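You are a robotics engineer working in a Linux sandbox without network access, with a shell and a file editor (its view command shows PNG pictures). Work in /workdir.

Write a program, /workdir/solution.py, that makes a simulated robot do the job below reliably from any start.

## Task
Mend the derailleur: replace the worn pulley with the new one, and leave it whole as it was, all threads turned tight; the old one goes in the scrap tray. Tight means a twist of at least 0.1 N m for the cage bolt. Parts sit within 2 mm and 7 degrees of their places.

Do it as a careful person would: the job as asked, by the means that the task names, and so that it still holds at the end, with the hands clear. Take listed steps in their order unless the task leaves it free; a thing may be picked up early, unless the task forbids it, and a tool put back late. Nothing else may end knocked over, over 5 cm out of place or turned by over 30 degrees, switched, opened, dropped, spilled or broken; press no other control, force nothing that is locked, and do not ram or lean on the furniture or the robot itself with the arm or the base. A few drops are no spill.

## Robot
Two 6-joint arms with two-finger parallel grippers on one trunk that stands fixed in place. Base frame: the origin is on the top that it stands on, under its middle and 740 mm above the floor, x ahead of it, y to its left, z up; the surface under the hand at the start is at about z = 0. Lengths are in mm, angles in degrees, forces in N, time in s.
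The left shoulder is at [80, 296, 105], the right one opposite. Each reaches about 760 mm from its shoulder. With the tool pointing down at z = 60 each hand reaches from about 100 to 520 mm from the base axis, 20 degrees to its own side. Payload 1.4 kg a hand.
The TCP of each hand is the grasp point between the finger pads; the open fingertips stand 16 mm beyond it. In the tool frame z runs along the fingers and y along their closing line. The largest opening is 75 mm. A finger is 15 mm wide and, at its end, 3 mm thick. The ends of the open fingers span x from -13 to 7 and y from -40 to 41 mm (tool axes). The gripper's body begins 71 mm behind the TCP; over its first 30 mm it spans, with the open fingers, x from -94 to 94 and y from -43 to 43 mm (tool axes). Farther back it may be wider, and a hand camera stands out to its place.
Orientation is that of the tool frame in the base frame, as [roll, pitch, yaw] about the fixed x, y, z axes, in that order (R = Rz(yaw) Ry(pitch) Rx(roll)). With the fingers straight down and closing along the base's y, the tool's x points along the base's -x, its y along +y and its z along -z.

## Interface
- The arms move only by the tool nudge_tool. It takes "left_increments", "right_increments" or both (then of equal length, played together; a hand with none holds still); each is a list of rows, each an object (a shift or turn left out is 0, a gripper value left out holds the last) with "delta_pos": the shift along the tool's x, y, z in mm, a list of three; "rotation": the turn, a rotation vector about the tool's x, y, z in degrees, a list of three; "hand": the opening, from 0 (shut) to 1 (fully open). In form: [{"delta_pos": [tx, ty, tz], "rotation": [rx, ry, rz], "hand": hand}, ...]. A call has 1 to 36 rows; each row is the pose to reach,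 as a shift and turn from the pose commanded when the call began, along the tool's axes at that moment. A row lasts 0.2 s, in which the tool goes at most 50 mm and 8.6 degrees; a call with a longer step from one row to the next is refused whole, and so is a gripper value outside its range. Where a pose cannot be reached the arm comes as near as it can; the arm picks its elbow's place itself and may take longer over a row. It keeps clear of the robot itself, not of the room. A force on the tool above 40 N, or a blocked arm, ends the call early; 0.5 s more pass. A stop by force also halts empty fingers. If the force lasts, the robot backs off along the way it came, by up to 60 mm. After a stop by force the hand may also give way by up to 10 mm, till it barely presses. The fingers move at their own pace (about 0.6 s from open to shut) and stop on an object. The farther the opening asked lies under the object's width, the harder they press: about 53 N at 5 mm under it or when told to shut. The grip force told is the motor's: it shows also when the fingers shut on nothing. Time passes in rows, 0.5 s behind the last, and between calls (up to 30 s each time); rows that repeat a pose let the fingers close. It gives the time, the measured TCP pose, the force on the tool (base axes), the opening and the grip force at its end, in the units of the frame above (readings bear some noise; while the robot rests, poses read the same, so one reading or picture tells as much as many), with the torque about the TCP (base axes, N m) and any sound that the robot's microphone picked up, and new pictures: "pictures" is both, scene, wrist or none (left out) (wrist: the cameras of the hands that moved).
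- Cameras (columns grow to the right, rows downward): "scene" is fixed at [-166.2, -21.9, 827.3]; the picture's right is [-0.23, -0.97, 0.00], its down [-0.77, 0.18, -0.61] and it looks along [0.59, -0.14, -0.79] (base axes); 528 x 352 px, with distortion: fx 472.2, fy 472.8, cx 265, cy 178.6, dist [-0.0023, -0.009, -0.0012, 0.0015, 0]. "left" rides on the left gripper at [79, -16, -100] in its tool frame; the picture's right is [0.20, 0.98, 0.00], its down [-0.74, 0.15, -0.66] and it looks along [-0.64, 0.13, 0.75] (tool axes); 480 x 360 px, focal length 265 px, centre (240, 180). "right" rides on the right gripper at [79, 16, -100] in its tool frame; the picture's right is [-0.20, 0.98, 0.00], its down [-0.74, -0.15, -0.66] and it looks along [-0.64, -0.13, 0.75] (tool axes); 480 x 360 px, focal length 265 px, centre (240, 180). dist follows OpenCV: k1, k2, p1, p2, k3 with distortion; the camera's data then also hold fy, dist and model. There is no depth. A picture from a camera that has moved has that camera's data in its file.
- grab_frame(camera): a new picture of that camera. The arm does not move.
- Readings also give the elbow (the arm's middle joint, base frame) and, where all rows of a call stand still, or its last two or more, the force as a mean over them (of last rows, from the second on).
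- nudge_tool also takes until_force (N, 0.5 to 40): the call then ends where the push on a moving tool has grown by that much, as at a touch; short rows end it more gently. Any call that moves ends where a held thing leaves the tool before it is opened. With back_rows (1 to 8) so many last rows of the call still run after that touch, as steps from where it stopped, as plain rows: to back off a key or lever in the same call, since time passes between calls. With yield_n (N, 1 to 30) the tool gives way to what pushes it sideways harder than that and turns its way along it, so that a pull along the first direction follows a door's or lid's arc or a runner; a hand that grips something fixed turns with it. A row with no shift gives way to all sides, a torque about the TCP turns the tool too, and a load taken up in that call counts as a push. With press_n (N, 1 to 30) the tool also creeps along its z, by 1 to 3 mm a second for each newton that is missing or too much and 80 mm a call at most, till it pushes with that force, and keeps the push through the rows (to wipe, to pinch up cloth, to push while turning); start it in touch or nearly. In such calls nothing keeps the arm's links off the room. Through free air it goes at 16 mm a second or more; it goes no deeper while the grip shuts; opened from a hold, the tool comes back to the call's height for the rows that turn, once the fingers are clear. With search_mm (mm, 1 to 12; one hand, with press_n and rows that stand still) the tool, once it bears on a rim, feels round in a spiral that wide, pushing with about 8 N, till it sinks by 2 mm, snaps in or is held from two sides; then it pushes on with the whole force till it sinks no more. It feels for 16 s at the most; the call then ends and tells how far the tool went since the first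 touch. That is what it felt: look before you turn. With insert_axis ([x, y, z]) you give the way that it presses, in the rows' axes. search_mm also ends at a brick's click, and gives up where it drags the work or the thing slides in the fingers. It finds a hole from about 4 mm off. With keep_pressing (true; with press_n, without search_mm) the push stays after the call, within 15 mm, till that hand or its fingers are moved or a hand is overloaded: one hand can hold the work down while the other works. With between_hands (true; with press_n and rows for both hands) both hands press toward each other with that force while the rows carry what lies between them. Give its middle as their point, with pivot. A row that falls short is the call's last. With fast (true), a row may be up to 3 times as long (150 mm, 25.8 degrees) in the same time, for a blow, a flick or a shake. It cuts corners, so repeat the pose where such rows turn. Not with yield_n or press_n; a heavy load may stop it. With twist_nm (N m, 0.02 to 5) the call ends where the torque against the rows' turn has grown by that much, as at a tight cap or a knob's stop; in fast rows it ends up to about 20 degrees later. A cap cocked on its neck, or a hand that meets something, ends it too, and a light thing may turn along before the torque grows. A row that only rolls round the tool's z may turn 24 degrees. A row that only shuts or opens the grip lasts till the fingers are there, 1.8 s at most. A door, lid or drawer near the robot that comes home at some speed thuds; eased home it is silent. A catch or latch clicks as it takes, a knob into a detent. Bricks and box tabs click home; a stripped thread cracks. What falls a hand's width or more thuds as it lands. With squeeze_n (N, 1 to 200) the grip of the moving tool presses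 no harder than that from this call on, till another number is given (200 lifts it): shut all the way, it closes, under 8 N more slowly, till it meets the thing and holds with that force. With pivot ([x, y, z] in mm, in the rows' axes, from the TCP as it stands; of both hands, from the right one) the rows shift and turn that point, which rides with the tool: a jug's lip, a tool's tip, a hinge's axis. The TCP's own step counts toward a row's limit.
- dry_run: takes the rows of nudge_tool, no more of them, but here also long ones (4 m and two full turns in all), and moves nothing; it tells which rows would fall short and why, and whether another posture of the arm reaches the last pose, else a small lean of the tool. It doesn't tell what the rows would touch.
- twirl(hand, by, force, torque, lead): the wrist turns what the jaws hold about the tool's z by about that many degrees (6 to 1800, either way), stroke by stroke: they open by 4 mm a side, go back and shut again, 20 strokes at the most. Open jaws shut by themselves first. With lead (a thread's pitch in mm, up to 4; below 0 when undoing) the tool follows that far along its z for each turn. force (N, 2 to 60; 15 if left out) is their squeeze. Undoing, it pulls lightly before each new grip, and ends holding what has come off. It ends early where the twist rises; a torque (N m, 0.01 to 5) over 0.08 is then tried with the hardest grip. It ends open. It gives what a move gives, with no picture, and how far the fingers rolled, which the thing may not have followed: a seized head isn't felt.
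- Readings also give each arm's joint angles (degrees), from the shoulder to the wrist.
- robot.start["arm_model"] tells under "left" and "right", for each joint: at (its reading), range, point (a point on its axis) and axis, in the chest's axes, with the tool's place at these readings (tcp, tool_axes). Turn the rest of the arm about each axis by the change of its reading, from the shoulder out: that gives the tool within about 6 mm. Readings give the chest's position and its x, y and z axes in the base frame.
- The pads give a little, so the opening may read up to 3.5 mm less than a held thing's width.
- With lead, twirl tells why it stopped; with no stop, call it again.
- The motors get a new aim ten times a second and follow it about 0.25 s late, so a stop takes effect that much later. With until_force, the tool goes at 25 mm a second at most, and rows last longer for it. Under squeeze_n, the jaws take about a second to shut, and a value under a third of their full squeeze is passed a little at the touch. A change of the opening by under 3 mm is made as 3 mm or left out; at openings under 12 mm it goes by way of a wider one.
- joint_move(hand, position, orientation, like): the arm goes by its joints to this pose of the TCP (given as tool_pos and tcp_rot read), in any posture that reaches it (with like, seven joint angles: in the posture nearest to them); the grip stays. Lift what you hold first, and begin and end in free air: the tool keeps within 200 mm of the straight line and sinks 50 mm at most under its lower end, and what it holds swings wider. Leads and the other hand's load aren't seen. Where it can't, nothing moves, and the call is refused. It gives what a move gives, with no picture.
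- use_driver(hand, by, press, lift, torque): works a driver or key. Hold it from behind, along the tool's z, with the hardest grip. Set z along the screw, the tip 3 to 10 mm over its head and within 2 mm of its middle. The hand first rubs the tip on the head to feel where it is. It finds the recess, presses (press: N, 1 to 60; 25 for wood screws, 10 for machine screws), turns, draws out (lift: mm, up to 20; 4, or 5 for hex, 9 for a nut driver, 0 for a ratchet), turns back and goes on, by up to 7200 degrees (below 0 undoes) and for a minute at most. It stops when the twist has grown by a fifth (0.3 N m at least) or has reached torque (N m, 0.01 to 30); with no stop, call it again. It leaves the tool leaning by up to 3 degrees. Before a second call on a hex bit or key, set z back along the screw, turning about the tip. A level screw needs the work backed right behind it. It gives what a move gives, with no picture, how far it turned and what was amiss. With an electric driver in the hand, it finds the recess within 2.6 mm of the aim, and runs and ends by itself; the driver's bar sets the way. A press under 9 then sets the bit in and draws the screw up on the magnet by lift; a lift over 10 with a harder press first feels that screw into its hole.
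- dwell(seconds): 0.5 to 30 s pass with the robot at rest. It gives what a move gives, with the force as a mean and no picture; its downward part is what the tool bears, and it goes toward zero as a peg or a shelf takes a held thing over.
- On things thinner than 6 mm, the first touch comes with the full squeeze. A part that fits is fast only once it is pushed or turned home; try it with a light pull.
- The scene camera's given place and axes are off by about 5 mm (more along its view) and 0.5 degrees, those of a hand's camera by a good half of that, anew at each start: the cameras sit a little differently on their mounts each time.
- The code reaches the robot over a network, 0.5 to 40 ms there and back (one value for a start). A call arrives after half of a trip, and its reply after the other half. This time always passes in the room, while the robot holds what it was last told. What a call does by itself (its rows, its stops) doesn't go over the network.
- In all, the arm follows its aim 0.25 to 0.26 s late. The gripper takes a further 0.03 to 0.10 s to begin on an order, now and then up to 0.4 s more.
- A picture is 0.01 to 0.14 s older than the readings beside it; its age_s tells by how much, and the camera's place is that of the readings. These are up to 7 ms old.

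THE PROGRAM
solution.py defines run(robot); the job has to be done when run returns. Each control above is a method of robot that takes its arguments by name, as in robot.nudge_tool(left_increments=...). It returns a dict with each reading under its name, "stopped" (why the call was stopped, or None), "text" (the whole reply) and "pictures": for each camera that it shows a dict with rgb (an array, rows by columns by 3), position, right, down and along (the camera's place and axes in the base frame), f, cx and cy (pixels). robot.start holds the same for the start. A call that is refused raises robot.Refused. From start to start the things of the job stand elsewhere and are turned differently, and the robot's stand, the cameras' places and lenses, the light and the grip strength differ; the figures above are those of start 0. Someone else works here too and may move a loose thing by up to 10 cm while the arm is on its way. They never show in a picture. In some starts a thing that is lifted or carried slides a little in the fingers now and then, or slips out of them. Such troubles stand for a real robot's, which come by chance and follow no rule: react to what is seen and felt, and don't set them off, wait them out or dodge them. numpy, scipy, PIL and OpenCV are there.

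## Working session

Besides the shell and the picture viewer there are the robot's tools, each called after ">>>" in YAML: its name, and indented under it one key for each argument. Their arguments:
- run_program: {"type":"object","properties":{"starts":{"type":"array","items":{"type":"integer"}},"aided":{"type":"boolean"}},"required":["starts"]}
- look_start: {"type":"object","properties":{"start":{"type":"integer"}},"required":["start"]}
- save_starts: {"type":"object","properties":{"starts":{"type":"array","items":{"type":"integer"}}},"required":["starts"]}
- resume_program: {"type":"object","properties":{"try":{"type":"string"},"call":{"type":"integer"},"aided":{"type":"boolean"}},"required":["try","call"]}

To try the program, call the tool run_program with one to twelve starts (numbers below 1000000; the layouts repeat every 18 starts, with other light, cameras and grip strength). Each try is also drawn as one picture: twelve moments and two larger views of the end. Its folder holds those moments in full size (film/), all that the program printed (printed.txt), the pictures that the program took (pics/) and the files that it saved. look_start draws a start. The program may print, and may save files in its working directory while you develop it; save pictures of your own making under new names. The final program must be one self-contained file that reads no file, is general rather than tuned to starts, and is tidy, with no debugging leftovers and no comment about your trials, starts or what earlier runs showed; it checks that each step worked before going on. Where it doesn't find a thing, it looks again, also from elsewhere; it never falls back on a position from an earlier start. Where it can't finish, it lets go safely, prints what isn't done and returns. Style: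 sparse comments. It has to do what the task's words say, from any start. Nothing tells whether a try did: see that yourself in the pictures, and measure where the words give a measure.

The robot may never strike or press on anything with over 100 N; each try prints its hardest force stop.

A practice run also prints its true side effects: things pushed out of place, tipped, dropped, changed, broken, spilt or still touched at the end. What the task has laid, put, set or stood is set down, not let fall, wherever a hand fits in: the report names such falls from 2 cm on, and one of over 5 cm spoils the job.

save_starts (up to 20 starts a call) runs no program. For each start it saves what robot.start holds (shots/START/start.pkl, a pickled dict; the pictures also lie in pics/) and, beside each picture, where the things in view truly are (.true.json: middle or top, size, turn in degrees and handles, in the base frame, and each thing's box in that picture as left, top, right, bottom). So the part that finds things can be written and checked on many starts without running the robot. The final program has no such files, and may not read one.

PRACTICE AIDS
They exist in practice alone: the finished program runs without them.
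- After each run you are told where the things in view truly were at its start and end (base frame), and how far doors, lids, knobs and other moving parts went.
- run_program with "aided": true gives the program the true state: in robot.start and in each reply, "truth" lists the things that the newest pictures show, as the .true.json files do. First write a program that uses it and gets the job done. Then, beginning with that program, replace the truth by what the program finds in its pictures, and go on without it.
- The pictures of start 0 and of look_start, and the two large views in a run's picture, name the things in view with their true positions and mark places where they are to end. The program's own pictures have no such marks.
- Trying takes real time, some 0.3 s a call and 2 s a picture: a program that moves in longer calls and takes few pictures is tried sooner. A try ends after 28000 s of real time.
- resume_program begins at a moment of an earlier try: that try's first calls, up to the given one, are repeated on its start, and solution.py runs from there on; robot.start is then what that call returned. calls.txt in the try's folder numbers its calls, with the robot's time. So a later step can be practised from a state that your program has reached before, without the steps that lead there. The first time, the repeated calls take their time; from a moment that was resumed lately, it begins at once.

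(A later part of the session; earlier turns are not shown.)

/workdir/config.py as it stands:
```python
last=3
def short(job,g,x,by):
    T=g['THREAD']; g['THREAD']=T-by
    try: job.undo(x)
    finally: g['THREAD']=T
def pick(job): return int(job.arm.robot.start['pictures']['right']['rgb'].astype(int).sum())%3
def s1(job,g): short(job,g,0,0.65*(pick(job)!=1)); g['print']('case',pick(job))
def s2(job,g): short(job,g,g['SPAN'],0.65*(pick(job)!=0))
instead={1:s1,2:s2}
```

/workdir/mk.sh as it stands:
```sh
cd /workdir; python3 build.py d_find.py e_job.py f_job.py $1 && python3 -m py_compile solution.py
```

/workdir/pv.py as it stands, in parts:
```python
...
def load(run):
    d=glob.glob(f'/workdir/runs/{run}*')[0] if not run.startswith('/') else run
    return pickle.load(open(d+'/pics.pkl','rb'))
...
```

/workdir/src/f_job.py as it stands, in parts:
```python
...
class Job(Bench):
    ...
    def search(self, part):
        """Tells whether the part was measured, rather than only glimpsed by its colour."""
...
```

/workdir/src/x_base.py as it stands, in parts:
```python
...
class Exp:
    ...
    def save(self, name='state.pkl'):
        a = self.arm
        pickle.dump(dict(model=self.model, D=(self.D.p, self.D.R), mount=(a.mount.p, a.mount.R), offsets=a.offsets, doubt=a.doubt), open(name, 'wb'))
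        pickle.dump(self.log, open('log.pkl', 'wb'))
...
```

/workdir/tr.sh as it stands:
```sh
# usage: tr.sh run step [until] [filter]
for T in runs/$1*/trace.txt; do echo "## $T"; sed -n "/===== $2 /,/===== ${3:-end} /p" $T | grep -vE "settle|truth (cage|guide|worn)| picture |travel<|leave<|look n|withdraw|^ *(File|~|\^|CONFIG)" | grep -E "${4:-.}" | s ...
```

```bash
cd /workdir; for s in 1 2 4 7 11 15; do echo "## $s"; sed -n "/===== 3 /,/===== end /p" runs/074_start$s/trace.txt | grep -E "lift_plate|PRINT|truth cage|screw_to|gauge" | grep -vE "settle|picture|travel|servo|leave" | sed 's/  */ /g; s/Mz [-0-9.]* //' | cut -c1-140 | grep -vE "^[0-9]+ [0-9]+s (move<grip_and|fingers<grip_and|shift<grip_and_lift<lift_plate<remove_plate 1 )" | head -34; done
```

```text
## 1
254 318s shift<grip_and_lift<lift_plate<remove_plate 12 [36.3 -0.3 82. -1.2 0.4 0. ] F [-1.2, 1.1, -7.9] w 3.8 g 52.3 
 truth cage plate [35.4 1.4 85. ] -45.0 1
256 321s move<lift_plate<remove_plate 10 [37.1 -0.1 77.8 0.1 -0.4 -0.1] F [-0.1, 0.4, -0.3] w 3.8 g 51.2 
257 322s fingers<release<lift_plate<remove_plate 3 [36.7 0.1 77.3 0.3 -0.2 0. ] F [-0.3, 0.3, 0.4] w 14.1 g 0.0 
 truth cage plate [34.6 0.7 80. ] -45.0 0
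 gauge n 24 1.0 expected 4.84 now 5.17
264 328s move<grip_flange<undo<lift_plate<remove_plate 1 [ -0.4 -0.6 79.2 -0.1 0.1 -49.2] F [2.5, 1.2, 1.0] w 21.1 g 0.0 
266 330s fingers<grip_flange<undo<lift_plate<remove_plate 3 [ 0.1 0.2 80.1 -0.1 0.1 -49.3] F [-0.2, 0.7, -0.5] w 12.2 g 29.2 
267 330s grip_flange<undo<lift_plate<remove_plate 1 [ -0.5 0.7 80.1 -0.1 0.2 -49.2] F [1.0, 0.1, 2.8] w 12.2 g 28.9 
268 334s roll<screw_to<undo<lift_plate<remove_plate 13 [ 0.7 0.2 80.3 0.4 -0.4 -177.6] F [0.7, 0.3, 0.9] w 12.2 g 28.3 
269 335s fingers<turn_back<undo<lift_plate<remove_plate 3 [ 0.2 0.7 80.3 0.4 -0.5 -177.6] F [-0.7, 1.1, -0.6] w 21.4 g 0.0 
270 336s move<turn_back<undo<lift_plate<remove_plate 1 [ 0.6 0.5 89. 0.3 0. -177.5] F [0.5, 0.2, -1.2] w 21.4 g 0.0 
271 339s roll<turn_back<undo<lift_plate<remove_plate 13 [ 0.5 0.9 89.8 -0.1 0.2 -49.3] F [0.5, -0.3, 0.7] w 21.4 g 0.1 
 truth cage bolt [-0.7 0.7 79. ] 171.0 0
 gauge n 20 0.83 expected 5.68 now 4.78
273 340s move<grip_flange<undo<lift_plate<remove_plate 1 [ -0.3 -0.5 80.2 -0.1 0. -49.2] F [0.6, -0.8, 0.6] w 21.4 g 0.1 
274 341s fingers<grip_flange<undo<lift_plate<remove_plate 3 [ -0.2 -0.1 80.2 -0. -0.1 -49.2] F [0.4, -0.4, -0.9] w 12.2 g 28.3 
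275 342s grip_flange<undo<lift_plate<remove_plate 1 [ 0.6 0.6 79.7 0.1 -0.2 -49.2] F [0.7, 0.4, 0.9] w 12.2 g 28.8 
276 343s roll<screw_to<undo<lift_plate<remove_plate 5 [-0.2 -0.1 80.1 0.5 -0.2 16.5] F [0.5, 0.3, 0.0] w 12.2 g 29.1 
277 345s fingers<turn_back<undo<lift_plate<remove_plate 3 [ 0.6 -0. 78.9 0.2 -0.2 16.5] F [0.1, -0.1, -0.1] w 21.4 g 0.1 
278 345s move<turn_back<undo<lift_plate<remove_plate 1 [-0.3 1.2 88.9 0.1 -0.1 16.6] F [-1.6, -2.1, -0.4] w 21.4 g 0.1 
279 347s roll<turn_back<undo<lift_plate<remove_plate 5 [ 0.7 1. 89.7 -0.1 0.2 -49.2] F [0.7, 0.3, -0.2] w 21.4 g 0.1 
 truth cage bolt [ 0. 0. 79.] -122.0 0
 gauge n 19 0.79 expected 4.93 now 5.29
 gauge n 22 0.92 expected 5.32 now 5.27
288 352s move<grip_flange<undo<lift_plate<remove_plate 1 [ 71.6 -1. 80.8 -0.3 0.1 -61.5] F [0.3, 0.2, -0.4] w 21.4 g 0.1 
290 354s fingers<grip_flange<undo<lift_plate<remove_plate 3 [ 72. -0.8 80.3 -0.1 -0. -61.4] F [-0.5, 0.3, 0.5] w 12.2 g 28.5 
291 355s grip_flange<undo<lift_plate<remove_plate 1 [ 72.3 -0.1 80.5 0.3 -0. -61.4] F [-1.3, 0.2, 0.5] w 12.2 g 28.2 
292 357s roll<screw_to<undo<lift_plate<remove_plate 6 [71.5 0.2 80.7 0.6 0.2 21.3] F [0.9, -0.8, 1.4] w 12.2 g 28.4 
293 358s fingers<turn_back<undo<lift_plate<remove_plate 3 [72.7 0.5 80.5 0.8 -0.1 21.3] F [-1.0, -0.1, 0.7] w 21.4 g 0.0 
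294 358s move<turn_back<undo<lift_plate<remove_plate 1 [73.9 1.1 89.8 0.4 -0.3 21.2] F [-2.3, 0.0, -0.4] w 21.4 g 0.2 
295 360s roll<turn_back<undo<lift_plate<remove_plate 6 [ 74.3 1.7 88.2 -0.2 -0.2 -61.3] F [0.9, 0.7, -0.8] w 21.4 g 0.0 
 truth cage bolt [71.4 0.7 79. ] -53.0 0
 gauge n 23 0.96 expected 5.45 now 5.27
## 2
255 323s shift<grip_and_lift<lift_plate<remove_plate 12 [35.4 0.2 94. -0.2 0.2 0. ] F [0.6, 0.5, -0.3] w 4.0 g 50.9 
 truth cage plate [35.4 0. 97. ] -45.0 0
 truth cage bolt [ 0. 0. 92.] -41.0 0
 truth cage bolt [72.1 0. 91. ] 2.0 0
PRINT ran through
## 4
284 365s shift<grip_and_lift<lift_plate<remove_plate 12 [35.3 1.1 94.9 0. 0.3 -0.1] F [-2.3, -0.4, -1.1] w 3.8 g 52.6 
 truth cage plate [35.4 1.4 98. ] -45.0 0
 truth cage bolt [ 0. 1.4 92. ] 10.0 0
PRINT ran through
## 7
261 328s shift<grip_and_lift<lift_plate<remove_plate 12 [35.8 -1.2 93.6 -0.4 0.1 -0.2] F [-1.5, -0.5, -1.3] w 4.1 g 36.3 
 truth cage plate [35.4 -1.4 97. ] -45.0 0
 truth cage bolt [-0.7 0.7 91. ] -91.0 0
 truth cage bolt [70.7 0. 91. ] -34.0 0
PRINT ran through
## 11
267 333s shift<grip_and_lift<lift_plate<remove_plate 12 [35.9 -1. 82.5 -0.8 0.5 -0.1] F [-2.5, 1.3, -9.1] w 4.2 g 34.2 
 truth cage plate [35.4 0. 85. ] -45.0 0
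269 336s move<lift_plate<remove_plate 11 [37. 0.1 77.5 -0.1 -0.2 -0.1] F [1.5, -1.3, 2.4] w 4.2 g 34.4 
270 337s fingers<release<lift_plate<remove_plate 3 [37.1 -0.2 76.8 0.2 -0. -0.1] F [1.2, 0.5, 1.0] w 14.1 g 0.1 
 truth cage plate [34.6 -0.7 80. ] -44.0 0
 gauge n 24 1.0 expected 4.99 now 5.21
278 344s move<grip_flange<undo<lift_plate<remove_plate 1 [ 0.4 -1.3 80.5 -0.1 -0. -59.3] F [0.6, 0.3, -0.4] w 21.1 g 0.0 
280 346s fingers<grip_flange<undo<lift_plate<remove_plate 3 [ 0.5 -0.1 80.4 -0.1 -0.1 -59.4] F [-0.1, 0.6, 0.2] w 12.1 g 27.7 
281 346s grip_flange<undo<lift_plate<remove_plate 1 [ 1.1 -0.5 80.3 -0.1 -0.1 -59.4] F [-0.1, -0.4, 2.2] w 12.1 g 27.0 
282 350s roll<screw_to<undo<lift_plate<remove_plate 13 [ 0.5 0.5 80.3 0.4 -0.3 171.2] F [-1.0, -0.6, 0.8] w 12.1 g 27.1 
283 351s fingers<turn_back<undo<lift_plate<remove_plate 3 [ 0.2 0.5 80.3 0.4 -0.3 171.2] F [-0.4, 0.3, 0.2] w 21.1 g 0.1 
284 352s move<turn_back<undo<lift_plate<remove_plate 1 [ 0.6 0.6 89.3 0.1 -0.2 171.2] F [-1.7, -0.6, -0.2] w 21.1 g 0.0 
285 355s roll<turn_back<undo<lift_plate<remove_plate 13 [ 0.9 1. 87.2 -0.3 0.3 -59.5] F [0.5, 0.0, -0.8] w 21.1 g 0.0 
 truth cage bolt [-1.4 0. 79. ] 178.0 0
 gauge n 24 1.0 expected 5.72 now 5.05
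 gauge n 24 1.0 expected 5.03 now 5.24
298 364s move<grip_flange<undo<lift_plate<remove_plate 1 [ 71.4 -0.7 78.5 -0.3 0.2 -67.4] F [2.6, -0.7, 0.2] w 21.1 g 0.1 
301 367s fingers<grip_flange<undo<lift_plate<remove_plate 3 [ 72.2 0.4 80.7 -0.1 -0.1 -67.2] F [0.3, -0.5, 1.1] w 12.3 g 26.3 
302 367s grip_flange<undo<lift_plate<remove_plate 1 [ 72.9 -0.2 80.5 0. -0. -67.3] F [0.3, 0.3, 3.9] w 12.3 g 26.2 
303 370s roll<screw_to<undo<lift_plate<remove_plate 12 [ 73.5 -0.5 81. 0.6 -0.4 143.8] F [0.5, 0.6, 2.6] w 12.3 g 26.5 
304 372s fingers<turn_back<undo<lift_plate<remove_plate 3 [ 72.9 -0.9 79.9 0.6 -0.3 143.8] F [0.6, -0.3, -0.6] w 21.3 g 0.0 
305 372s move<turn_back<undo<lift_plate<remove_plate 1 [ 71.2 -1.2 87.8 -0.1 0.1 143.8] F [0.1, 0.3, -0.5] w 21.3 g 0.1 
306 375s roll<turn_back<undo<lift_plate<remove_plate 12 [ 71.9 -0.2 88.3 -0.6 0.3 -67.1] F [0.6, 0.7, 0.6] w 21.3 g 0.1 
 truth cage bolt [70.7 0. 79. ] 158.0 0
 gauge n 24 1.0 expected 5.71 now 4.96
PRINT Setback: the cage plate was still held by a bolt.
328 398s shift<grip_and_lift<lift_plate<remove_plate 12 [35.8 -0.2 95.4 0.1 -0.1 -0. ] F [-1.1, 0.2, -1.5] w 4.2 g 34.6 
 truth cage plate [34.6 -0.7 99. ] -45.0 1
 truth cage bolt [-0.7 0.7 93. ] 178.0 1
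PRINT ran through
## 15
280 339s shift<grip_and_lift<lift_plate<remove_plate 12 [35.8 -1.7 82.7 -0.9 1. -0.1] F [-2.9, 0.5, -11.8] w 4.0 g 50.9 
 truth cage plate [35.4 -1.4 85. ] -45.0 1
 truth cage bolt [-0.7 -0.7 81. ] -28.0 1
282 342s move<lift_plate<remove_plate 11 [37.6 1. 79.1 0.4 -0.5 -0.1] F [0.8, 0.9, 1.7] w 4.0 g 50.6 
283 343s fingers<release<lift_plate<remove_plate 3 [36.7 1.4 79.1 0.5 -0.5 0. ] F [-0.5, -0.7, 0.5] w 13.9 g 0.0 
 truth cage plate [34.6 -0.7 80. ] -45.0 0
 truth cage bolt [ 0. 0. 79.] -28.0 0
 gauge n 23 0.96 expected 4.64 now 4.84
295 352s move<grip_flange<undo<lift_plate<remove_plate 1 [ -0.1 0.2 81. 0.1 0. -54.8] F [-0.1, 0.4, 0.0] w 21.0 g 0.0 
296 354s fingers<grip_flange<undo<lift_plate<remove_plate 3 [ 0.4 0.2 80.7 0.1 0. -54.6] F [0.8, 0.3, -0.1] w 12.2 g 29.7 
297 355s grip_flange<undo<lift_plate<remove_plate 1 [ 0.3 0.4 80.6 0.2 0.1 -54.6] F [0.4, -0.1, 3.0] w 12.2 g 28.9 
298 358s roll<screw_to<undo<lift_plate<remove_plate 13 [ -0.6 0.5 80.8 0.4 0.4 176.9] F [-0.1, 1.0, 4.1] w 12.2 g 29.3 
299 359s fingers<turn_back<undo<lift_plate<remove_plate 3 [ -0.3 0.2 80.6 0.5 0.5 176.9] F [0.9, 0.7, 0.0] w 21.1 g 0.0 
300 360s move<turn_back<undo<lift_plate<remove_plate 1 [ -0.1 -0.7 86.4 -0.1 0.3 177. ] F [-0.8, -0.8, -0.8] w 21.1 g 0.1 
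301 363s roll<turn_back<undo<lift_plate<remove_plate 13 [ 1.1 0.8 88.6 -0.5 -0.5 -54.9] F [-0.9, -0.4, -0.2] w 21.1 g 0.0 
 truth cage bolt [-0.7 -0.7 79. ] -156.0 0
 gauge n 24 1.0 expected 5.35 now 5.12
303 364s move<grip_flange<undo<lift_plate<remove_plate 1 [ -0.9 0.4 81. 0. -0.3 -54.6] F [1.5, 0.6, 1.3] w 21.1 g 0.0 
305 366s fingers<grip_flange<undo<lift_plate<remove_plate 3 [ 0.6 0.2 81.4 0.1 0.2 -54.9] F [0.2, -0.9, 0.2] w 12.3 g 28.8 
306 367s grip_flange<undo<lift_plate<remove_plate 1 [ -0.3 0.8 81. 0.5 -0.1 -54.8] F [-0.4, 0.0, 0.9] w 12.3 g 28.5 
307 369s roll<screw_to<undo<lift_plate<remove_plate 9 [-0.8 1.4 81.4 0.7 0.4 99.9] F [-1.6, -0.5, 0.3] w 12.3 g 28.7 
308 371s fingers<turn_back<undo<lift_plate<remove_plate 3 [ -0.1 1.1 81.6 0.7 0.4 100. ] F [-0.1, 0.3, -0.5] w 21.3 g 0.1 
309 372s move<turn_back<undo<lift_plate<remove_plate 1 [ 0.5 -0.3 89.7 0.2 -0. 99.9] F [-2.1, -1.6, -0.2] w 21.3 g 0.1 
310 374s roll<turn_back<undo<lift_plate<remove_plate 9 [ 1.8 0.8 90.3 -0.3 -0.5 -55.1] F [1.0, 1.2, 0.4] w 21.3 g 0.1 
 truth cage bolt [-0.7 -0.7 79. ] -1.0 0
 gauge n 23 0.96 expected 5.46 now 5.18
 gauge n 24 1.0 expected 4.84 now 5.17
323 382s move<grip_flange<undo<lift_plate<remove_plate 1 [ 72.5 0.1 81.2 0.2 -0.2 -63. ] F [-0.4, 0.1, 0.7] w 21.3 g 0.1 
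324 384s fingers<grip_flange<undo<lift_plate<remove_plate 3 [ 72. -0.7 80.4 -0.2 -0.1 -62.9] F [0.3, -0.2, -0.5] w 12.2 g 29.8 
325 384s grip_flange<undo<lift_plate<remove_plate 1 [ 72.8 -1.7 80.3 -0.2 -0. -63.1] F [-0.3, 0.4, -0.9] w 12.2 g 29.5 
326 387s roll<screw_to<undo<lift_plate<remove_plate 13 [ 70.2 1.1 80.9 0.4 0.7 164.9] F [-0.1, 0.4, 1.7] w 12.2 g 29.0 
327 388s fingers<turn_back<undo<lift_plate<remove_plate 3 [ 71.6 0.7 80.5 0.5 0.8 164.9] F [-0.1, -0.3, 0.0] w 21.1 g 0.1 
328 389s move<turn_back<undo<lift_plate<remove_plate 1 [ 74.5 0.9 91.7 0.2 -0.3 165. ] F [-1.3, 0.4, -0.7] w 21.1 g 0.0 
329 392s roll<turn_back<undo<lift_plate<remove_plate 13 [ 75.4 1.2 93. -0.3 -0.9 -62.8] F [0.7, -0.4, -1.2] w 21.1 g 0.1 
```

```bash
cd /workdir; : > config.py; sh mk.sh; cp solution.py old/final_075.py; cp -r src old/src_075; awk 'length>120' solution.py | wc -l; grep -cE "open\(|pickle|truth|config" solution.py; diff old/final_060.py solution.py
```

```text
0
0
1325c1325
<         if plate.pose and not arm.load:
---
>         if not (self.plate_on or arm.load):
1328,1329d1327
<             for x in (0, SPAN) * int(self.plate_on):
<                 self.undo(x)
1349c1347
<         if arm.pose.p[2] < goal.p[2] + 6:
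---
>         if arm.pose.p[2] < goal.p[2] + 2 * THREAD:
1352c1350,1353
<             raise Trouble('the cage plate is still held by a bolt')
---
>             self.plate_on = True
>             for x in (0, SPAN):
>                 self.undo(x)
>             raise Trouble('the cage plate was still held by a bolt')
1476c1477,1478
<             left -= PITCH * (self.wrist() - low) / 360
---
>             if self.arm.width > 4:
>                 left -= PITCH * (self.wrist() - low) / 360
```

>>> run_program:
  starts: [108,109,110,111,112,113]

```text
start 108: the program ran to its end; ended at 982 s after 797 calls; force stops 0; side effects: none; picture: runs/075_start108/film.png
truly, at the start (base frame, mm): guide pulley middle [341.0, -203.0, 67.0], turned -45.0 degrees; new pulley middle [472.0, -211.0, 5.0], turned -21.0 degrees; cage plate middle [366.0, -228.0, 80.0], turned -45.0 degrees; cage bolt middle [341.0, -202.0, 75.0], turned -45.0 degrees; cage bolt middle [392.0, -253.0, 75.0], turned -45.0 degrees; worn pulley middle [392.0, -254.0, 67.0], turned -45.0 degrees; scrap tray top [225.0, -30.0, 4.0], turned -45.0 degrees; derailleur parts board middle [539.0, -408.0, 26.0], turned -22.0 degrees; hex driver middle [619.0, -397.0, 84.0], turned -22.0 degrees; derailleur leaflet middle [624.0, -85.0, 133.0], turned -55.0 degrees; scrap tray middle [225.0, -30.0, 13.0], turned -45.0 degrees
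truly, at the end (base frame, mm): guide pulley middle [341.0, -203.0, 67.0], turned -46.0 degrees; new pulley middle [392.0, -253.0, 67.0], turned -20.0 degrees; cage plate middle [366.0, -228.0, 80.0], turned -45.0 degrees; cage bolt middle [341.0, -202.0, 75.0], turned -115.0 degrees; cage bolt middle [392.0, -253.0, 75.0], turned -156.0 degrees; worn pulley middle [228.0, -31.0, 9.0], turned 14.0 degrees; scrap tray top [225.0, -30.0, 4.0], turned -45.0 degrees; scrap tray middle [225.0, -30.0, 13.0], turned -45.0 degrees; derailleur parts board middle [539.0, -408.0, 26.0], turned -22.0 degrees; derailleur leaflet middle [624.0, -85.0, 133.0], turned -55.0 degrees; hex driver middle [619.0, -397.0, 84.0], turned -22.0 degrees
A cage bolt holds a twist of 0.15 N m.
A cage bolt holds a twist of 0.16 N m.

start 109: the program ran to its end; ended at 1077 s after 874 calls; force stops 0; side effects: none; picture: runs/075_start109/film.png
truly, at the start (base frame, mm): guide pulley middle [341.0, -203.0, 67.0], turned -45.0 degrees; new pulley middle [360.0, -281.0, 5.0], turned -11.0 degrees; cage plate middle [366.0, -228.0, 80.0], turned -45.0 degrees; cage bolt middle [341.0, -202.0, 75.0], turned -45.0 degrees; cage bolt middle [392.0, -253.0, 75.0], turned -45.0 degrees; worn pulley middle [392.0, -254.0, 67.0], turned -45.0 degrees; scrap tray top [225.0, -30.0, 4.0], turned -45.0 degrees; derailleur parts board middle [564.0, -419.0, 26.0], turned -66.0 degrees; hex driver middle [629.0, -467.0, 84.0], turned -66.0 degrees; scrap tray middle [225.0, -30.0, 13.0], turned -45.0 degrees; derailleur leaflet middle [567.0, 33.0, 133.0], turned -36.0 degrees
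truly, at the end (base frame, mm): guide pulley middle [341.0, -203.0, 67.0], turned -45.0 degrees; new pulley middle [391.0, -252.0, 67.0], turned 110.0 degrees; cage plate middle [366.0, -228.0, 80.0], turned -46.0 degrees; cage bolt middle [341.0, -202.0, 75.0], turned -177.0 degrees; cage bolt middle [392.0, -253.0, 75.0], turned -170.0 degrees; worn pulley middle [226.0, -31.0, 9.0], turned 14.0 degrees; scrap tray top [225.0, -30.0, 4.0], turned -45.0 degrees; scrap tray middle [225.0, -30.0, 13.0], turned -45.0 degrees; derailleur parts board middle [564.0, -419.0, 26.0], turned -66.0 degrees; derailleur leaflet middle [567.0, 33.0, 133.0], turned -36.0 degrees; hex driver middle [629.0, -467.0, 84.0], turned -66.0 degrees
A cage bolt holds a twist of 0.13 N m.
A cage bolt holds a twist of 0.14 N m.

start 110: the program ran to its end; ended at 993 s after 780 calls; force stops 0; side effects: none; picture: runs/075_start110/film.png
truly, at the start (base frame, mm): guide pulley middle [270.0, -273.0, 67.0], turned -45.0 degrees; new pulley middle [421.0, -321.0, 13.0], turned 100.0 degrees; cage plate middle [296.0, -298.0, 80.0], turned -45.0 degrees; cage bolt middle [270.0, -273.0, 75.0], turned -45.0 degrees; cage bolt middle [321.0, -324.0, 75.0], turned -45.0 degrees; worn pulley middle [321.0, -324.0, 67.0], turned -45.0 degrees; derailleur parts board middle [523.0, -426.0, 26.0], turned -15.0 degrees; derailleur leaflet middle [568.0, -86.0, 133.0], turned -48.0 degrees; scrap tray middle [154.0, -100.0, 13.0], turned -45.0 degrees
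truly, at the end (base frame, mm): guide pulley middle [270.0, -273.0, 67.0], turned -45.0 degrees; new pulley middle [321.0, -323.0, 67.0], turned 63.0 degrees; cage plate middle [296.0, -299.0, 80.0], turned -46.0 degrees; cage bolt middle [270.0, -273.0, 75.0], turned -105.0 degrees; cage bolt middle [321.0, -324.0, 75.0], turned -95.0 degrees; derailleur parts board middle [523.0, -426.0, 26.0], turned -15.0 degrees; hex driver middle [601.0, -406.0, 84.0], turned -15.0 degrees; scrap tray middle [154.0, -100.0, 13.0], turned -45.0 degrees; derailleur leaflet middle [568.0, -86.0, 133.0], turned -48.0 degrees
A cage bolt holds a twist of 0.15 N m.
A cage bolt holds a twist of 0.13 N m.

start 111: the program ran to its end; ended at 1084 s after 863 calls; force stops 0; side effects: none; picture: runs/075_start111/film.png
truly, at the start (base frame, mm): guide pulley middle [341.0, -273.0, 67.0], turned -45.0 degrees; new pulley middle [492.0, -462.0, 16.0], turned -62.0 degrees; cage plate middle [366.0, -298.0, 80.0], turned -45.0 degrees; cage bolt middle [341.0, -273.0, 75.0], turned -45.0 degrees; cage bolt middle [392.0, -324.0, 75.0], turned -45.0 degrees; worn pulley middle [392.0, -324.0, 67.0], turned -45.0 degrees; scrap tray top [225.0, -100.0, 4.0], turned -45.0 degrees; derailleur parts board middle [618.0, -437.0, 26.0], turned -30.0 degrees; scrap tray middle [225.0, -100.0, 13.0], turned -45.0 degrees; hex driver middle [698.0, -438.0, 84.0], turned -30.0 degrees; derailleur leaflet middle [566.0, -1.0, 133.0], turned -52.0 degrees
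truly, at the end (base frame, mm): guide pulley middle [341.0, -273.0, 67.0], turned -45.0 degrees; new pulley middle [392.0, -324.0, 67.0], turned -90.0 degrees; cage plate middle [366.0, -299.0, 80.0], turned -46.0 degrees; worn pulley middle [230.0, -101.0, 9.0], turned 19.0 degrees; scrap tray top [225.0, -100.0, 4.0], turned -45.0 degrees; derailleur leaflet middle [566.0, -1.0, 133.0], turned -52.0 degrees; scrap tray middle [225.0, -100.0, 13.0], turned -45.0 degrees; derailleur parts board middle [618.0, -437.0, 26.0], turned -30.0 degrees
Setback: the worn pulley is not seen in the tray.
A cage bolt holds a twist of 0.16 N m.
A cage bolt holds a twist of 0.18 N m.

start 112: the program ran to its end; ended at 1038 s after 823 calls; force stops 0; side effects: none; picture: runs/075_start112/film.png
truly, at the start (base frame, mm): guide pulley middle [341.0, -203.0, 67.0], turned -45.0 degrees; new pulley middle [604.0, -416.0, 17.0], turned -34.0 degrees; cage plate middle [366.0, -228.0, 80.0], turned -45.0 degrees; cage bolt middle [392.0, -253.0, 75.0], turned -45.0 degrees; worn pulley middle [392.0, -254.0, 67.0], turned -45.0 degrees; scrap tray top [225.0, -30.0, 4.0], turned -45.0 degrees; derailleur parts board middle [550.0, -446.0, 26.0], turned -81.0 degrees; hex driver middle [600.0, -509.0, 84.0], turned -81.0 degrees; scrap tray middle [225.0, -30.0, 13.0], turned -45.0 degrees; derailleur leaflet middle [602.0, 13.0, 133.0], turned -39.0 degrees
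truly, at the end (base frame, mm): guide pulley middle [341.0, -203.0, 67.0], turned -45.0 degrees; new pulley middle [392.0, -253.0, 67.0], turned -7.0 degrees; cage plate middle [366.0, -228.0, 80.0], turned -45.0 degrees; worn pulley middle [226.0, -28.0, 9.0], turned 14.0 degrees; scrap tray top [225.0, -30.0, 4.0], turned -45.0 degrees; scrap tray middle [225.0, -30.0, 13.0], turned -45.0 degrees; derailleur parts board middle [550.0, -446.0, 26.0], turned -81.0 degrees; hex driver middle [600.0, -509.0, 84.0], turned -81.0 degrees; derailleur leaflet middle [602.0, 13.0, 133.0], turned -39.0 degrees
A cage bolt holds a twist of 0.14 N m.
A cage bolt holds a twist of 0.15 N m.

start 113: the program ran to its end; ended at 994 s after 814 calls; force stops 0; side effects: none; picture: runs/075_start113/film.png
truly, at the start (base frame, mm): guide pulley middle [341.0, -203.0, 67.0], turned -45.0 degrees; new pulley middle [493.0, -222.0, 5.0], turned 134.0 degrees; cage plate middle [366.0, -228.0, 80.0], turned -45.0 degrees; cage bolt middle [341.0, -202.0, 75.0], turned -45.0 degrees; cage bolt middle [392.0, -253.0, 75.0], turned -45.0 degrees; worn pulley middle [392.0, -254.0, 67.0], turned -45.0 degrees; scrap tray top [225.0, -30.0, 4.0], turned -45.0 degrees; derailleur parts board middle [604.0, -381.0, 26.0], turned -29.0 degrees; hex driver middle [685.0, -380.0, 84.0], turned -29.0 degrees; derailleur leaflet middle [512.0, 65.0, 133.0], turned -30.0 degrees; scrap tray middle [225.0, -30.0, 13.0], turned -45.0 degrees
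truly, at the end (base frame, mm): guide pulley middle [341.0, -203.0, 67.0], turned -45.0 degrees; new pulley middle [391.0, -253.0, 67.0], turned 135.0 degrees; cage plate middle [366.0, -228.0, 80.0], turned -46.0 degrees; cage bolt middle [341.0, -202.0, 75.0], turned -176.0 degrees; cage bolt middle [392.0, -253.0, 75.0], turned -79.0 degrees; worn pulley middle [228.0, -32.0, 9.0], turned 15.0 degrees; scrap tray top [225.0, -30.0, 4.0], turned -45.0 degrees; derailleur leaflet middle [512.0, 65.0, 133.0], turned -30.0 degrees; scrap tray middle [225.0, -30.0, 13.0], turned -45.0 degrees; derailleur parts board middle [604.0, -381.0, 26.0], turned -29.0 degrees
A cage bolt holds a twist of 0.17 N m.
A cage bolt holds a twist of 0.18 N m.
```

>>> run_program:
  starts: [114,115,116,117,118,119]

```text
start 114: the program ran to its end; ended at 1006 s after 820 calls; force stops 0; side effects: none; picture: runs/076_start114/film.png
truly, at the start (base frame, mm): guide pulley middle [306.0, -238.0, 67.0], turned -45.0 degrees; cage plate middle [331.0, -263.0, 80.0], turned -45.0 degrees; cage bolt middle [305.0, -238.0, 75.0], turned -45.0 degrees; cage bolt middle [356.0, -288.0, 75.0], turned -45.0 degrees; worn pulley middle [357.0, -289.0, 67.0], turned -45.0 degrees; scrap tray top [190.0, -65.0, 4.0], turned -45.0 degrees; derailleur parts board middle [596.0, -371.0, 26.0], turned -41.0 degrees; derailleur leaflet middle [585.0, -59.0, 133.0], turned -44.0 degrees; scrap tray middle [190.0, -65.0, 13.0], turned -45.0 degrees
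truly, at the end (base frame, mm): guide pulley middle [306.0, -238.0, 67.0], turned -45.0 degrees; new pulley middle [356.0, -288.0, 67.0], turned -148.0 degrees; cage plate middle [331.0, -263.0, 80.0], turned -46.0 degrees; cage bolt middle [305.0, -238.0, 75.0], turned -151.0 degrees; worn pulley middle [189.0, -64.0, 9.0], turned 30.0 degrees; scrap tray top [190.0, -65.0, 4.0], turned -45.0 degrees; derailleur leaflet middle [585.0, -59.0, 133.0], turned -44.0 degrees; scrap tray middle [190.0, -65.0, 13.0], turned -45.0 degrees; derailleur parts board middle [596.0, -371.0, 26.0], turned -41.0 degrees
A cage bolt holds a twist of 0.18 N m.
A cage bolt holds a twist of 0.17 N m.

start 115: the program ran to its end; ended at 996 s after 795 calls; force stops 0; side effects: none; picture: runs/076_start115/film.png
truly, at the start (base frame, mm): guide pulley middle [341.0, -203.0, 67.0], turned -45.0 degrees; new pulley middle [395.0, -304.0, 5.0], turned -155.0 degrees; cage plate middle [366.0, -228.0, 80.0], turned -45.0 degrees; cage bolt middle [341.0, -202.0, 75.0], turned -45.0 degrees; cage bolt middle [392.0, -253.0, 75.0], turned -45.0 degrees; worn pulley middle [392.0, -254.0, 67.0], turned -45.0 degrees; scrap tray top [225.0, -30.0, 4.0], turned -45.0 degrees; derailleur parts board middle [637.0, -373.0, 26.0], turned -58.0 degrees; scrap tray middle [225.0, -30.0, 13.0], turned -45.0 degrees; derailleur leaflet middle [580.0, 29.0, 133.0], turned -39.0 degrees
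truly, at the end (base frame, mm): guide pulley middle [341.0, -203.0, 67.0], turned -45.0 degrees; new pulley middle [392.0, -254.0, 67.0], turned -98.0 degrees; cage plate middle [366.0, -228.0, 80.0], turned -45.0 degrees; cage bolt middle [341.0, -202.0, 75.0], turned -156.0 degrees; cage bolt middle [392.0, -253.0, 75.0], turned -138.0 degrees; worn pulley middle [227.0, -32.0, 9.0], turned 15.0 degrees; scrap tray top [225.0, -30.0, 4.0], turned -45.0 degrees; scrap tray middle [225.0, -30.0, 13.0], turned -45.0 degrees; derailleur leaflet middle [580.0, 29.0, 133.0], turned -39.0 degrees; derailleur parts board middle [637.0, -373.0, 26.0], turned -58.0 degrees
A cage bolt holds a twist of 0.17 N m.
A cage bolt holds a twist of 0.18 N m.

start 116: the program ran to its end; ended at 1143 s after 901 calls; force stops 0; side effects: none; picture: runs/076_start116/film.png
truly, at the start (base frame, mm): guide pulley middle [341.0, -203.0, 67.0], turned -45.0 degrees; new pulley middle [291.0, -319.0, 5.0], turned -126.0 degrees; cage plate middle [366.0, -228.0, 80.0], turned -45.0 degrees; cage bolt middle [341.0, -202.0, 75.0], turned -45.0 degrees; cage bolt middle [392.0, -253.0, 75.0], turned -45.0 degrees; worn pulley middle [392.0, -254.0, 67.0], turned -45.0 degrees; scrap tray top [225.0, -30.0, 4.0], turned -45.0 degrees; derailleur parts board middle [585.0, -416.0, 26.0], turned -12.0 degrees; hex driver middle [662.0, -392.0, 84.0], turned -12.0 degrees; scrap tray middle [225.0, -30.0, 13.0], turned -45.0 degrees; derailleur leaflet middle [528.0, 23.0, 133.0], turned -50.0 degrees
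truly, at the end (base frame, mm): guide pulley middle [341.0, -203.0, 67.0], turned -45.0 degrees; new pulley middle [391.0, -253.0, 67.0], turned -102.0 degrees; cage plate middle [366.0, -227.0, 80.0], turned -46.0 degrees; cage bolt middle [341.0, -202.0, 75.0], turned -148.0 degrees; cage bolt middle [392.0, -253.0, 75.0], turned -156.0 degrees; worn pulley middle [225.0, -29.0, 9.0], turned 19.0 degrees; scrap tray top [225.0, -30.0, 4.0], turned -45.0 degrees; derailleur leaflet middle [528.0, 23.0, 133.0], turned -50.0 degrees; scrap tray middle [225.0, -30.0, 13.0], turned -45.0 degrees; derailleur parts board middle [585.0, -416.0, 26.0], turned -12.0 degrees
A cage bolt holds a twist of 0.16 N m.
A cage bolt holds a twist of 0.17 N m.

start 117: the program ran to its end; ended at 1015 s after 792 calls; force stops 0; side effects: none; picture: runs/076_start117/film.png
truly, at the start (base frame, mm): guide pulley middle [270.0, -273.0, 67.0], turned -45.0 degrees; new pulley middle [482.0, -320.0, 5.0], turned -40.0 degrees; cage plate middle [296.0, -298.0, 80.0], turned -45.0 degrees; cage bolt middle [270.0, -273.0, 75.0], turned -45.0 degrees; cage bolt middle [321.0, -324.0, 75.0], turned -45.0 degrees; worn pulley middle [321.0, -324.0, 67.0], turned -45.0 degrees; scrap tray top [154.0, -100.0, 4.0], turned -45.0 degrees; derailleur parts board middle [409.0, -526.0, 26.0], turned -73.0 degrees; hex driver middle [468.0, -581.0, 84.0], turned -73.0 degrees; derailleur leaflet middle [514.0, -10.0, 133.0], turned -49.0 degrees; scrap tray middle [154.0, -100.0, 13.0], turned -45.0 degrees
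truly, at the end (base frame, mm): guide pulley middle [271.0, -273.0, 67.0], turned -45.0 degrees; new pulley middle [321.0, -324.0, 67.0], turned -37.0 degrees; cage plate middle [296.0, -299.0, 80.0], turned -46.0 degrees; cage bolt middle [321.0, -324.0, 75.0], turned -102.0 degrees; derailleur parts board middle [409.0, -526.0, 26.0], turned -73.0 degrees; hex driver middle [468.0, -581.0, 84.0], turned -73.0 degrees; derailleur leaflet middle [514.0, -10.0, 133.0], turned -49.0 degrees; scrap tray middle [154.0, -100.0, 13.0], turned -45.0 degrees
A cage bolt holds a twist of 0.17 N m.
A cage bolt holds a twist of 0.14 N m.

start 118: the program ran to its end; ended at 1042 s after 831 calls; force stops 0; side effects: none; picture: runs/076_start118/film.png
truly, at the start (base frame, mm): guide pulley middle [270.0, -273.0, 67.0], turned -45.0 degrees; new pulley middle [503.0, -437.0, 17.0], turned -10.0 degrees; cage plate middle [296.0, -298.0, 80.0], turned -45.0 degrees; cage bolt middle [270.0, -273.0, 75.0], turned -45.0 degrees; cage bolt middle [321.0, -324.0, 75.0], turned -45.0 degrees; worn pulley middle [321.0, -324.0, 67.0], turned -45.0 degrees; scrap tray top [154.0, -100.0, 4.0], turned -45.0 degrees; derailleur parts board middle [516.0, -416.0, 26.0], turned -47.0 degrees; derailleur leaflet middle [377.0, -40.0, 133.0], turned -44.0 degrees; scrap tray middle [154.0, -100.0, 13.0], turned -45.0 degrees
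truly, at the end (base frame, mm): guide pulley middle [271.0, -273.0, 67.0], turned -51.0 degrees; new pulley middle [321.0, -323.0, 67.0], turned 67.0 degrees; cage plate middle [296.0, -299.0, 80.0], turned -46.0 degrees; cage bolt middle [270.0, -273.0, 75.0], turned -129.0 degrees; cage bolt middle [321.0, -324.0, 75.0], turned -90.0 degrees; worn pulley middle [162.0, -92.0, 9.0], turned 30.0 degrees; scrap tray top [154.0, -100.0, 4.0], turned -45.0 degrees; derailleur leaflet middle [377.0, -40.0, 133.0], turned -44.0 degrees; derailleur parts board middle [516.0, -416.0, 26.0], turned -47.0 degrees; hex driver middle [592.0, -440.0, 84.0], turned -47.0 degrees; scrap tray middle [154.0, -100.0, 13.0], turned -45.0 degrees
A cage bolt holds a twist of 0.18 N m.
A cage bolt holds a twist of 0.19 N m.

start 119: the program ran to its end; ended at 1120 s after 887 calls; force stops 0; side effects: none; picture: runs/076_start119/film.png
truly, at the start (base frame, mm): guide pulley middle [377.0, -238.0, 67.0], turned -45.0 degrees; new pulley middle [647.0, -302.0, 5.0], turned -53.0 degrees; cage plate middle [402.0, -263.0, 80.0], turned -45.0 degrees; cage bolt middle [376.0, -238.0, 75.0], turned -45.0 degrees; cage bolt middle [427.0, -288.0, 75.0], turned -45.0 degrees; worn pulley middle [427.0, -289.0, 67.0], turned -45.0 degrees; scrap tray top [260.0, -65.0, 4.0], turned -45.0 degrees; derailleur parts board middle [592.0, -471.0, 26.0], turned -21.0 degrees; scrap tray middle [260.0, -65.0, 13.0], turned -45.0 degrees; derailleur leaflet middle [564.0, 9.0, 133.0], turned -51.0 degrees
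truly, at the end (base frame, mm): guide pulley middle [377.0, -238.0, 67.0], turned -45.0 degrees; new pulley middle [427.0, -289.0, 67.0], turned -34.0 degrees; cage plate middle [401.0, -263.0, 80.0], turned -46.0 degrees; cage bolt middle [376.0, -238.0, 75.0], turned -69.0 degrees; cage bolt middle [427.0, -288.0, 75.0], turned -113.0 degrees; worn pulley middle [259.0, -65.0, 9.0], turned 15.0 degrees; scrap tray top [260.0, -65.0, 4.0], turned -45.0 degrees; scrap tray middle [260.0, -65.0, 13.0], turned -45.0 degrees; derailleur leaflet middle [564.0, 9.0, 133.0], turned -51.0 degrees; derailleur parts board middle [592.0, -471.0, 26.0], turned -21.0 degrees
A cage bolt holds a twist of 0.17 N m.
A cage bolt holds a twist of 0.16 N m.
```

>>> run_program:
  starts: [120,121,122,123,124,125]

```text
start 120: the program ran to its end; ended at 1066 s after 856 calls; force stops 0; side effects: none; picture: runs/077_start120/film.png
truly, at the start (base frame, mm): guide pulley middle [341.0, -203.0, 67.0], turned -45.0 degrees; new pulley middle [647.0, -268.0, 5.0], turned -127.0 degrees; cage plate middle [366.0, -228.0, 80.0], turned -45.0 degrees; cage bolt middle [341.0, -202.0, 75.0], turned -45.0 degrees; cage bolt middle [392.0, -253.0, 75.0], turned -45.0 degrees; worn pulley middle [392.0, -254.0, 67.0], turned -45.0 degrees; scrap tray top [225.0, -30.0, 4.0], turned -45.0 degrees; derailleur parts board middle [556.0, -418.0, 26.0], turned -65.0 degrees; hex driver middle [621.0, -465.0, 84.0], turned -65.0 degrees; scrap tray middle [225.0, -30.0, 13.0], turned -45.0 degrees; derailleur leaflet middle [567.0, 35.0, 133.0], turned -44.0 degrees
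truly, at the end (base frame, mm): guide pulley middle [341.0, -203.0, 67.0], turned -45.0 degrees; new pulley middle [392.0, -254.0, 67.0], turned -80.0 degrees; cage plate middle [367.0, -228.0, 80.0], turned -45.0 degrees; cage bolt middle [341.0, -202.0, 75.0], turned -123.0 degrees; worn pulley middle [224.0, -28.0, 9.0], turned 14.0 degrees; scrap tray top [225.0, -30.0, 4.0], turned -45.0 degrees; scrap tray middle [225.0, -30.0, 13.0], turned -45.0 degrees; derailleur parts board middle [556.0, -418.0, 26.0], turned -65.0 degrees; derailleur leaflet middle [567.0, 35.0, 133.0], turned -44.0 degrees; hex driver middle [621.0, -465.0, 84.0], turned -65.0 degrees
A cage bolt holds a twist of 0.18 N m.
A cage bolt holds a twist of 0.16 N m.

start 121: the program ran to its end; ended at 1065 s after 863 calls; force stops 0; side effects: none; picture: runs/077_start121/film.png
truly, at the start (base frame, mm): guide pulley middle [341.0, -273.0, 67.0], turned -45.0 degrees; new pulley middle [556.0, -308.0, 5.0], turned 40.0 degrees; cage plate middle [366.0, -298.0, 80.0], turned -45.0 degrees; cage bolt middle [341.0, -273.0, 75.0], turned -45.0 degrees; cage bolt middle [392.0, -324.0, 75.0], turned -45.0 degrees; worn pulley middle [392.0, -324.0, 67.0], turned -45.0 degrees; scrap tray middle [225.0, -100.0, 13.0], turned -45.0 degrees; derailleur leaflet middle [560.0, -52.0, 133.0], turned -48.0 degrees; derailleur parts board middle [523.0, -535.0, 26.0], turned -61.0 degrees; hex driver middle [591.0, -578.0, 84.0], turned -61.0 degrees
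truly, at the end (base frame, mm): guide pulley middle [341.0, -273.0, 67.0], turned -45.0 degrees; new pulley middle [392.0, -324.0, 67.0], turned -64.0 degrees; cage plate middle [366.0, -298.0, 80.0], turned -45.0 degrees; cage bolt middle [392.0, -324.0, 75.0], turned 175.0 degrees; worn pulley middle [232.0, -102.0, 9.0], turned 15.0 degrees; scrap tray top [225.0, -100.0, 4.0], turned -45.0 degrees; derailleur leaflet middle [560.0, -52.0, 133.0], turned -48.0 degrees; derailleur parts board middle [523.0, -535.0, 26.0], turned -61.0 degrees; hex driver middle [591.0, -578.0, 84.0], turned -61.0 degrees; scrap tray middle [225.0, -100.0, 13.0], turned -45.0 degrees
A cage bolt holds a twist of 0.16 N m.
A cage bolt holds a twist of 0.14 N m.

start 122: the program ran to its end; ended at 1067 s after 888 calls; force stops 0; side effects: none; picture: runs/077_start122/film.png
truly, at the start (base frame, mm): guide pulley middle [341.0, -203.0, 67.0], turned -45.0 degrees; cage plate middle [366.0, -228.0, 80.0], turned -45.0 degrees; cage bolt middle [341.0, -202.0, 75.0], turned -45.0 degrees; cage bolt middle [392.0, -253.0, 75.0], turned -45.0 degrees; worn pulley middle [392.0, -254.0, 67.0], turned -45.0 degrees; scrap tray top [225.0, -30.0, 4.0], turned -45.0 degrees; derailleur parts board middle [454.0, -421.0, 26.0], turned -46.0 degrees; hex driver middle [531.0, -443.0, 84.0], turned -46.0 degrees; scrap tray middle [225.0, -30.0, 13.0], turned -45.0 degrees; derailleur leaflet middle [649.0, -27.0, 133.0], turned -37.0 degrees
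truly, at the end (base frame, mm): guide pulley middle [341.0, -203.0, 67.0], turned -45.0 degrees; new pulley middle [391.0, -252.0, 67.0], turned 116.0 degrees; cage plate middle [366.0, -228.0, 80.0], turned -45.0 degrees; cage bolt middle [341.0, -202.0, 75.0], turned -162.0 degrees; cage bolt middle [392.0, -253.0, 75.0], turned -143.0 degrees; worn pulley middle [224.0, -28.0, 9.0], turned 15.0 degrees; scrap tray top [225.0, -30.0, 4.0], turned -45.0 degrees; derailleur parts board middle [454.0, -421.0, 26.0], turned -46.0 degrees; hex driver middle [531.0, -443.0, 84.0], turned -46.0 degrees; scrap tray middle [225.0, -30.0, 13.0], turned -45.0 degrees; derailleur leaflet middle [649.0, -27.0, 133.0], turned -37.0 degrees
A cage bolt holds a twist of 0.17 N m.
A cage bolt holds a twist of 0.17 N m.

start 123: the program ran to its end; ended at 1105 s after 905 calls; force stops 0; side effects: none; picture: runs/077_start123/film.png
truly, at the start (base frame, mm): guide pulley middle [377.0, -238.0, 67.0], turned -45.0 degrees; new pulley middle [618.0, -342.0, 17.0], turned 154.0 degrees; cage plate middle [402.0, -263.0, 80.0], turned -45.0 degrees; cage bolt middle [376.0, -238.0, 75.0], turned -45.0 degrees; cage bolt middle [427.0, -288.0, 75.0], turned -45.0 degrees; worn pulley middle [427.0, -289.0, 67.0], turned -45.0 degrees; scrap tray top [260.0, -65.0, 4.0], turned -45.0 degrees; derailleur parts board middle [629.0, -331.0, 26.0], turned -41.0 degrees; scrap tray middle [260.0, -65.0, 13.0], turned -45.0 degrees; hex driver middle [709.0, -347.0, 84.0], turned -41.0 degrees; derailleur leaflet middle [600.0, 29.0, 133.0], turned -52.0 degrees
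truly, at the end (base frame, mm): guide pulley middle [377.0, -238.0, 67.0], turned -45.0 degrees; new pulley middle [427.0, -288.0, 67.0], turned 147.0 degrees; cage plate middle [401.0, -263.0, 80.0], turned -45.0 degrees; cage bolt middle [376.0, -238.0, 75.0], turned -149.0 degrees; worn pulley middle [265.0, -66.0, 9.0], turned 15.0 degrees; scrap tray top [260.0, -65.0, 4.0], turned -45.0 degrees; scrap tray middle [260.0, -65.0, 13.0], turned -45.0 degrees; derailleur leaflet middle [600.0, 29.0, 133.0], turned -52.0 degrees; derailleur parts board middle [629.0, -331.0, 26.0], turned -41.0 degrees
A cage bolt holds a twist of 0.15 N m.
A cage bolt holds a twist of 0.13 N m.

start 124: the program ran to its end; ended at 1054 s after 814 calls; force stops 0; side effects: none; picture: runs/077_start124/film.png
truly, at the start (base frame, mm): guide pulley middle [341.0, -203.0, 67.0], turned -45.0 degrees; new pulley middle [559.0, -167.0, 5.0], turned -99.0 degrees; cage plate middle [366.0, -228.0, 80.0], turned -45.0 degrees; cage bolt middle [392.0, -253.0, 75.0], turned -45.0 degrees; worn pulley middle [392.0, -254.0, 67.0], turned -45.0 degrees; scrap tray top [225.0, -30.0, 4.0], turned -45.0 degrees; derailleur parts board middle [608.0, -396.0, 26.0], turned -28.0 degrees; hex driver middle [688.0, -393.0, 84.0], turned -28.0 degrees; scrap tray middle [225.0, -30.0, 13.0], turned -45.0 degrees; derailleur leaflet middle [641.0, -33.0, 133.0], turned -44.0 degrees
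truly, at the end (base frame, mm): guide pulley middle [341.0, -202.0, 67.0], turned -46.0 degrees; new pulley middle [391.0, -253.0, 67.0], turned 141.0 degrees; cage plate middle [366.0, -228.0, 80.0], turned -46.0 degrees; worn pulley middle [228.0, -32.0, 9.0], turned 16.0 degrees; scrap tray top [225.0, -30.0, 4.0], turned -45.0 degrees; scrap tray middle [225.0, -30.0, 13.0], turned -45.0 degrees; derailleur leaflet middle [641.0, -33.0, 133.0], turned -44.0 degrees; derailleur parts board middle [608.0, -396.0, 26.0], turned -28.0 degrees
A cage bolt holds a twist of 0.15 N m.
A cage bolt holds a twist of 0.15 N m.

start 125: the program ran to its end; ended at 981 s after 778 calls; force stops 0; side effects: none; picture: runs/077_start125/film.png
truly, at the start (base frame, mm): guide pulley middle [306.0, -238.0, 67.0], turned -45.0 degrees; new pulley middle [409.0, -255.0, 7.0], turned 2.0 degrees; cage plate middle [331.0, -263.0, 80.0], turned -45.0 degrees; cage bolt middle [305.0, -238.0, 75.0], turned -45.0 degrees; cage bolt middle [356.0, -288.0, 75.0], turned -45.0 degrees; worn pulley middle [357.0, -289.0, 67.0], turned -45.0 degrees; scrap tray top [190.0, -65.0, 4.0], turned -45.0 degrees; derailleur parts board middle [574.0, -433.0, 26.0], turned -21.0 degrees; derailleur leaflet middle [472.0, -16.0, 133.0], turned -43.0 degrees; scrap tray middle [190.0, -65.0, 13.0], turned -45.0 degrees
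truly, at the end (base frame, mm): guide pulley middle [306.0, -238.0, 67.0], turned -45.0 degrees; new pulley middle [357.0, -288.0, 67.0], turned 2.0 degrees; cage plate middle [331.0, -263.0, 80.0], turned -46.0 degrees; cage bolt middle [305.0, -238.0, 75.0], turned -117.0 degrees; cage bolt middle [356.0, -288.0, 75.0], turned 176.0 degrees; worn pulley middle [190.0, -66.0, 9.0], turned 35.0 degrees; scrap tray top [190.0, -65.0, 4.0], turned -45.0 degrees; derailleur leaflet middle [472.0, -16.0, 133.0], turned -43.0 degrees; scrap tray middle [190.0, -65.0, 13.0], turned -45.0 degrees; derailleur parts board middle [574.0, -433.0, 26.0], turned -21.0 degrees
A cage bolt holds a twist of 0.17 N m.
A cage bolt holds a twist of 0.17 N m.
```

```bash
cd /workdir; cat runs/077_start125/pics/$(ls runs/077_start125/pics | grep _right.json | sort -V | tail -1) | head -c 500; cat > tmp/ends.py <<'E'
import sys,glob,json,re,numpy as np
from PIL import Image, ImageDraw
runs=sorted(sum((glob.glob(f'runs/{r}_start*') for r in sys.argv[1:]),[]))
W,H=130,130; cols=4
M=Image.new('RGB',(cols*3*W+cols*8,((len(runs)+cols-1)//cols)*(H+4)))
for k,r in enumerate(runs):
    fs=sorted(glob.glob(r+'/pics/*_right.json'),key=lambda f:int(re.search(r'(\d+)_right',f)[1]))
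    js=[json.load(open(f)) for f in fs]
    key=[a for a in js[0] if 'pos' in a][0]
    P=np.array([j[key] for j in js],float)
    last=len(fs)-1; first=max(i for i in range(last) if np.linalg.norm((P[i]-P[last])[:2])>45)
    grey=[]
    for i,f in enumerate(fs):
        a=np.asarray(Image.open(f.replace('.json','.png')).convert('RGB')).astype(float)[30:150,170:310]
        grey.append(((abs(a[...,0]-a[...,2])<0.2*a.mean(2))&(a.mean(2)>60)).mean()*(len(fs)*0.35<i<len(fs)*0.7)*(P[i][1]>-200)*(P[i][2]<200))
    tray=int(np.argmax(grey))
    x0,y0=(k%cols)*(3*W+8),(k//cols)*(H+4)
    for n,(i,box) in enumerate(((first,(190,90,280,180)),(last,(190,90,280,180)),(tray,(130,0,350,220)))):
        M.paste(Image.open(fs[i].replace('.json','.png')).convert('RGB').crop(box).resize((W,H),Image.BICUBIC),(x0+n*W,y0))
    ImageDraw.Draw(M).text((x0+2,y0+2),r.split('start')[1],fill=(255,255,0))
M.save('tmp/m.png')
E
python3 tmp/ends.py 075 076 077
```

```text
{"position": [377.8, -364.0, 205.7], "right": [-0.9594, -0.2817, -0.0159], "down": [-0.2259, 0.7331, 0.6415], "along": [-0.1691, 0.619, -0.767], "f": 265.2, "cx": 240.0, "cy": 180.0, "age_s": 0.037}
```

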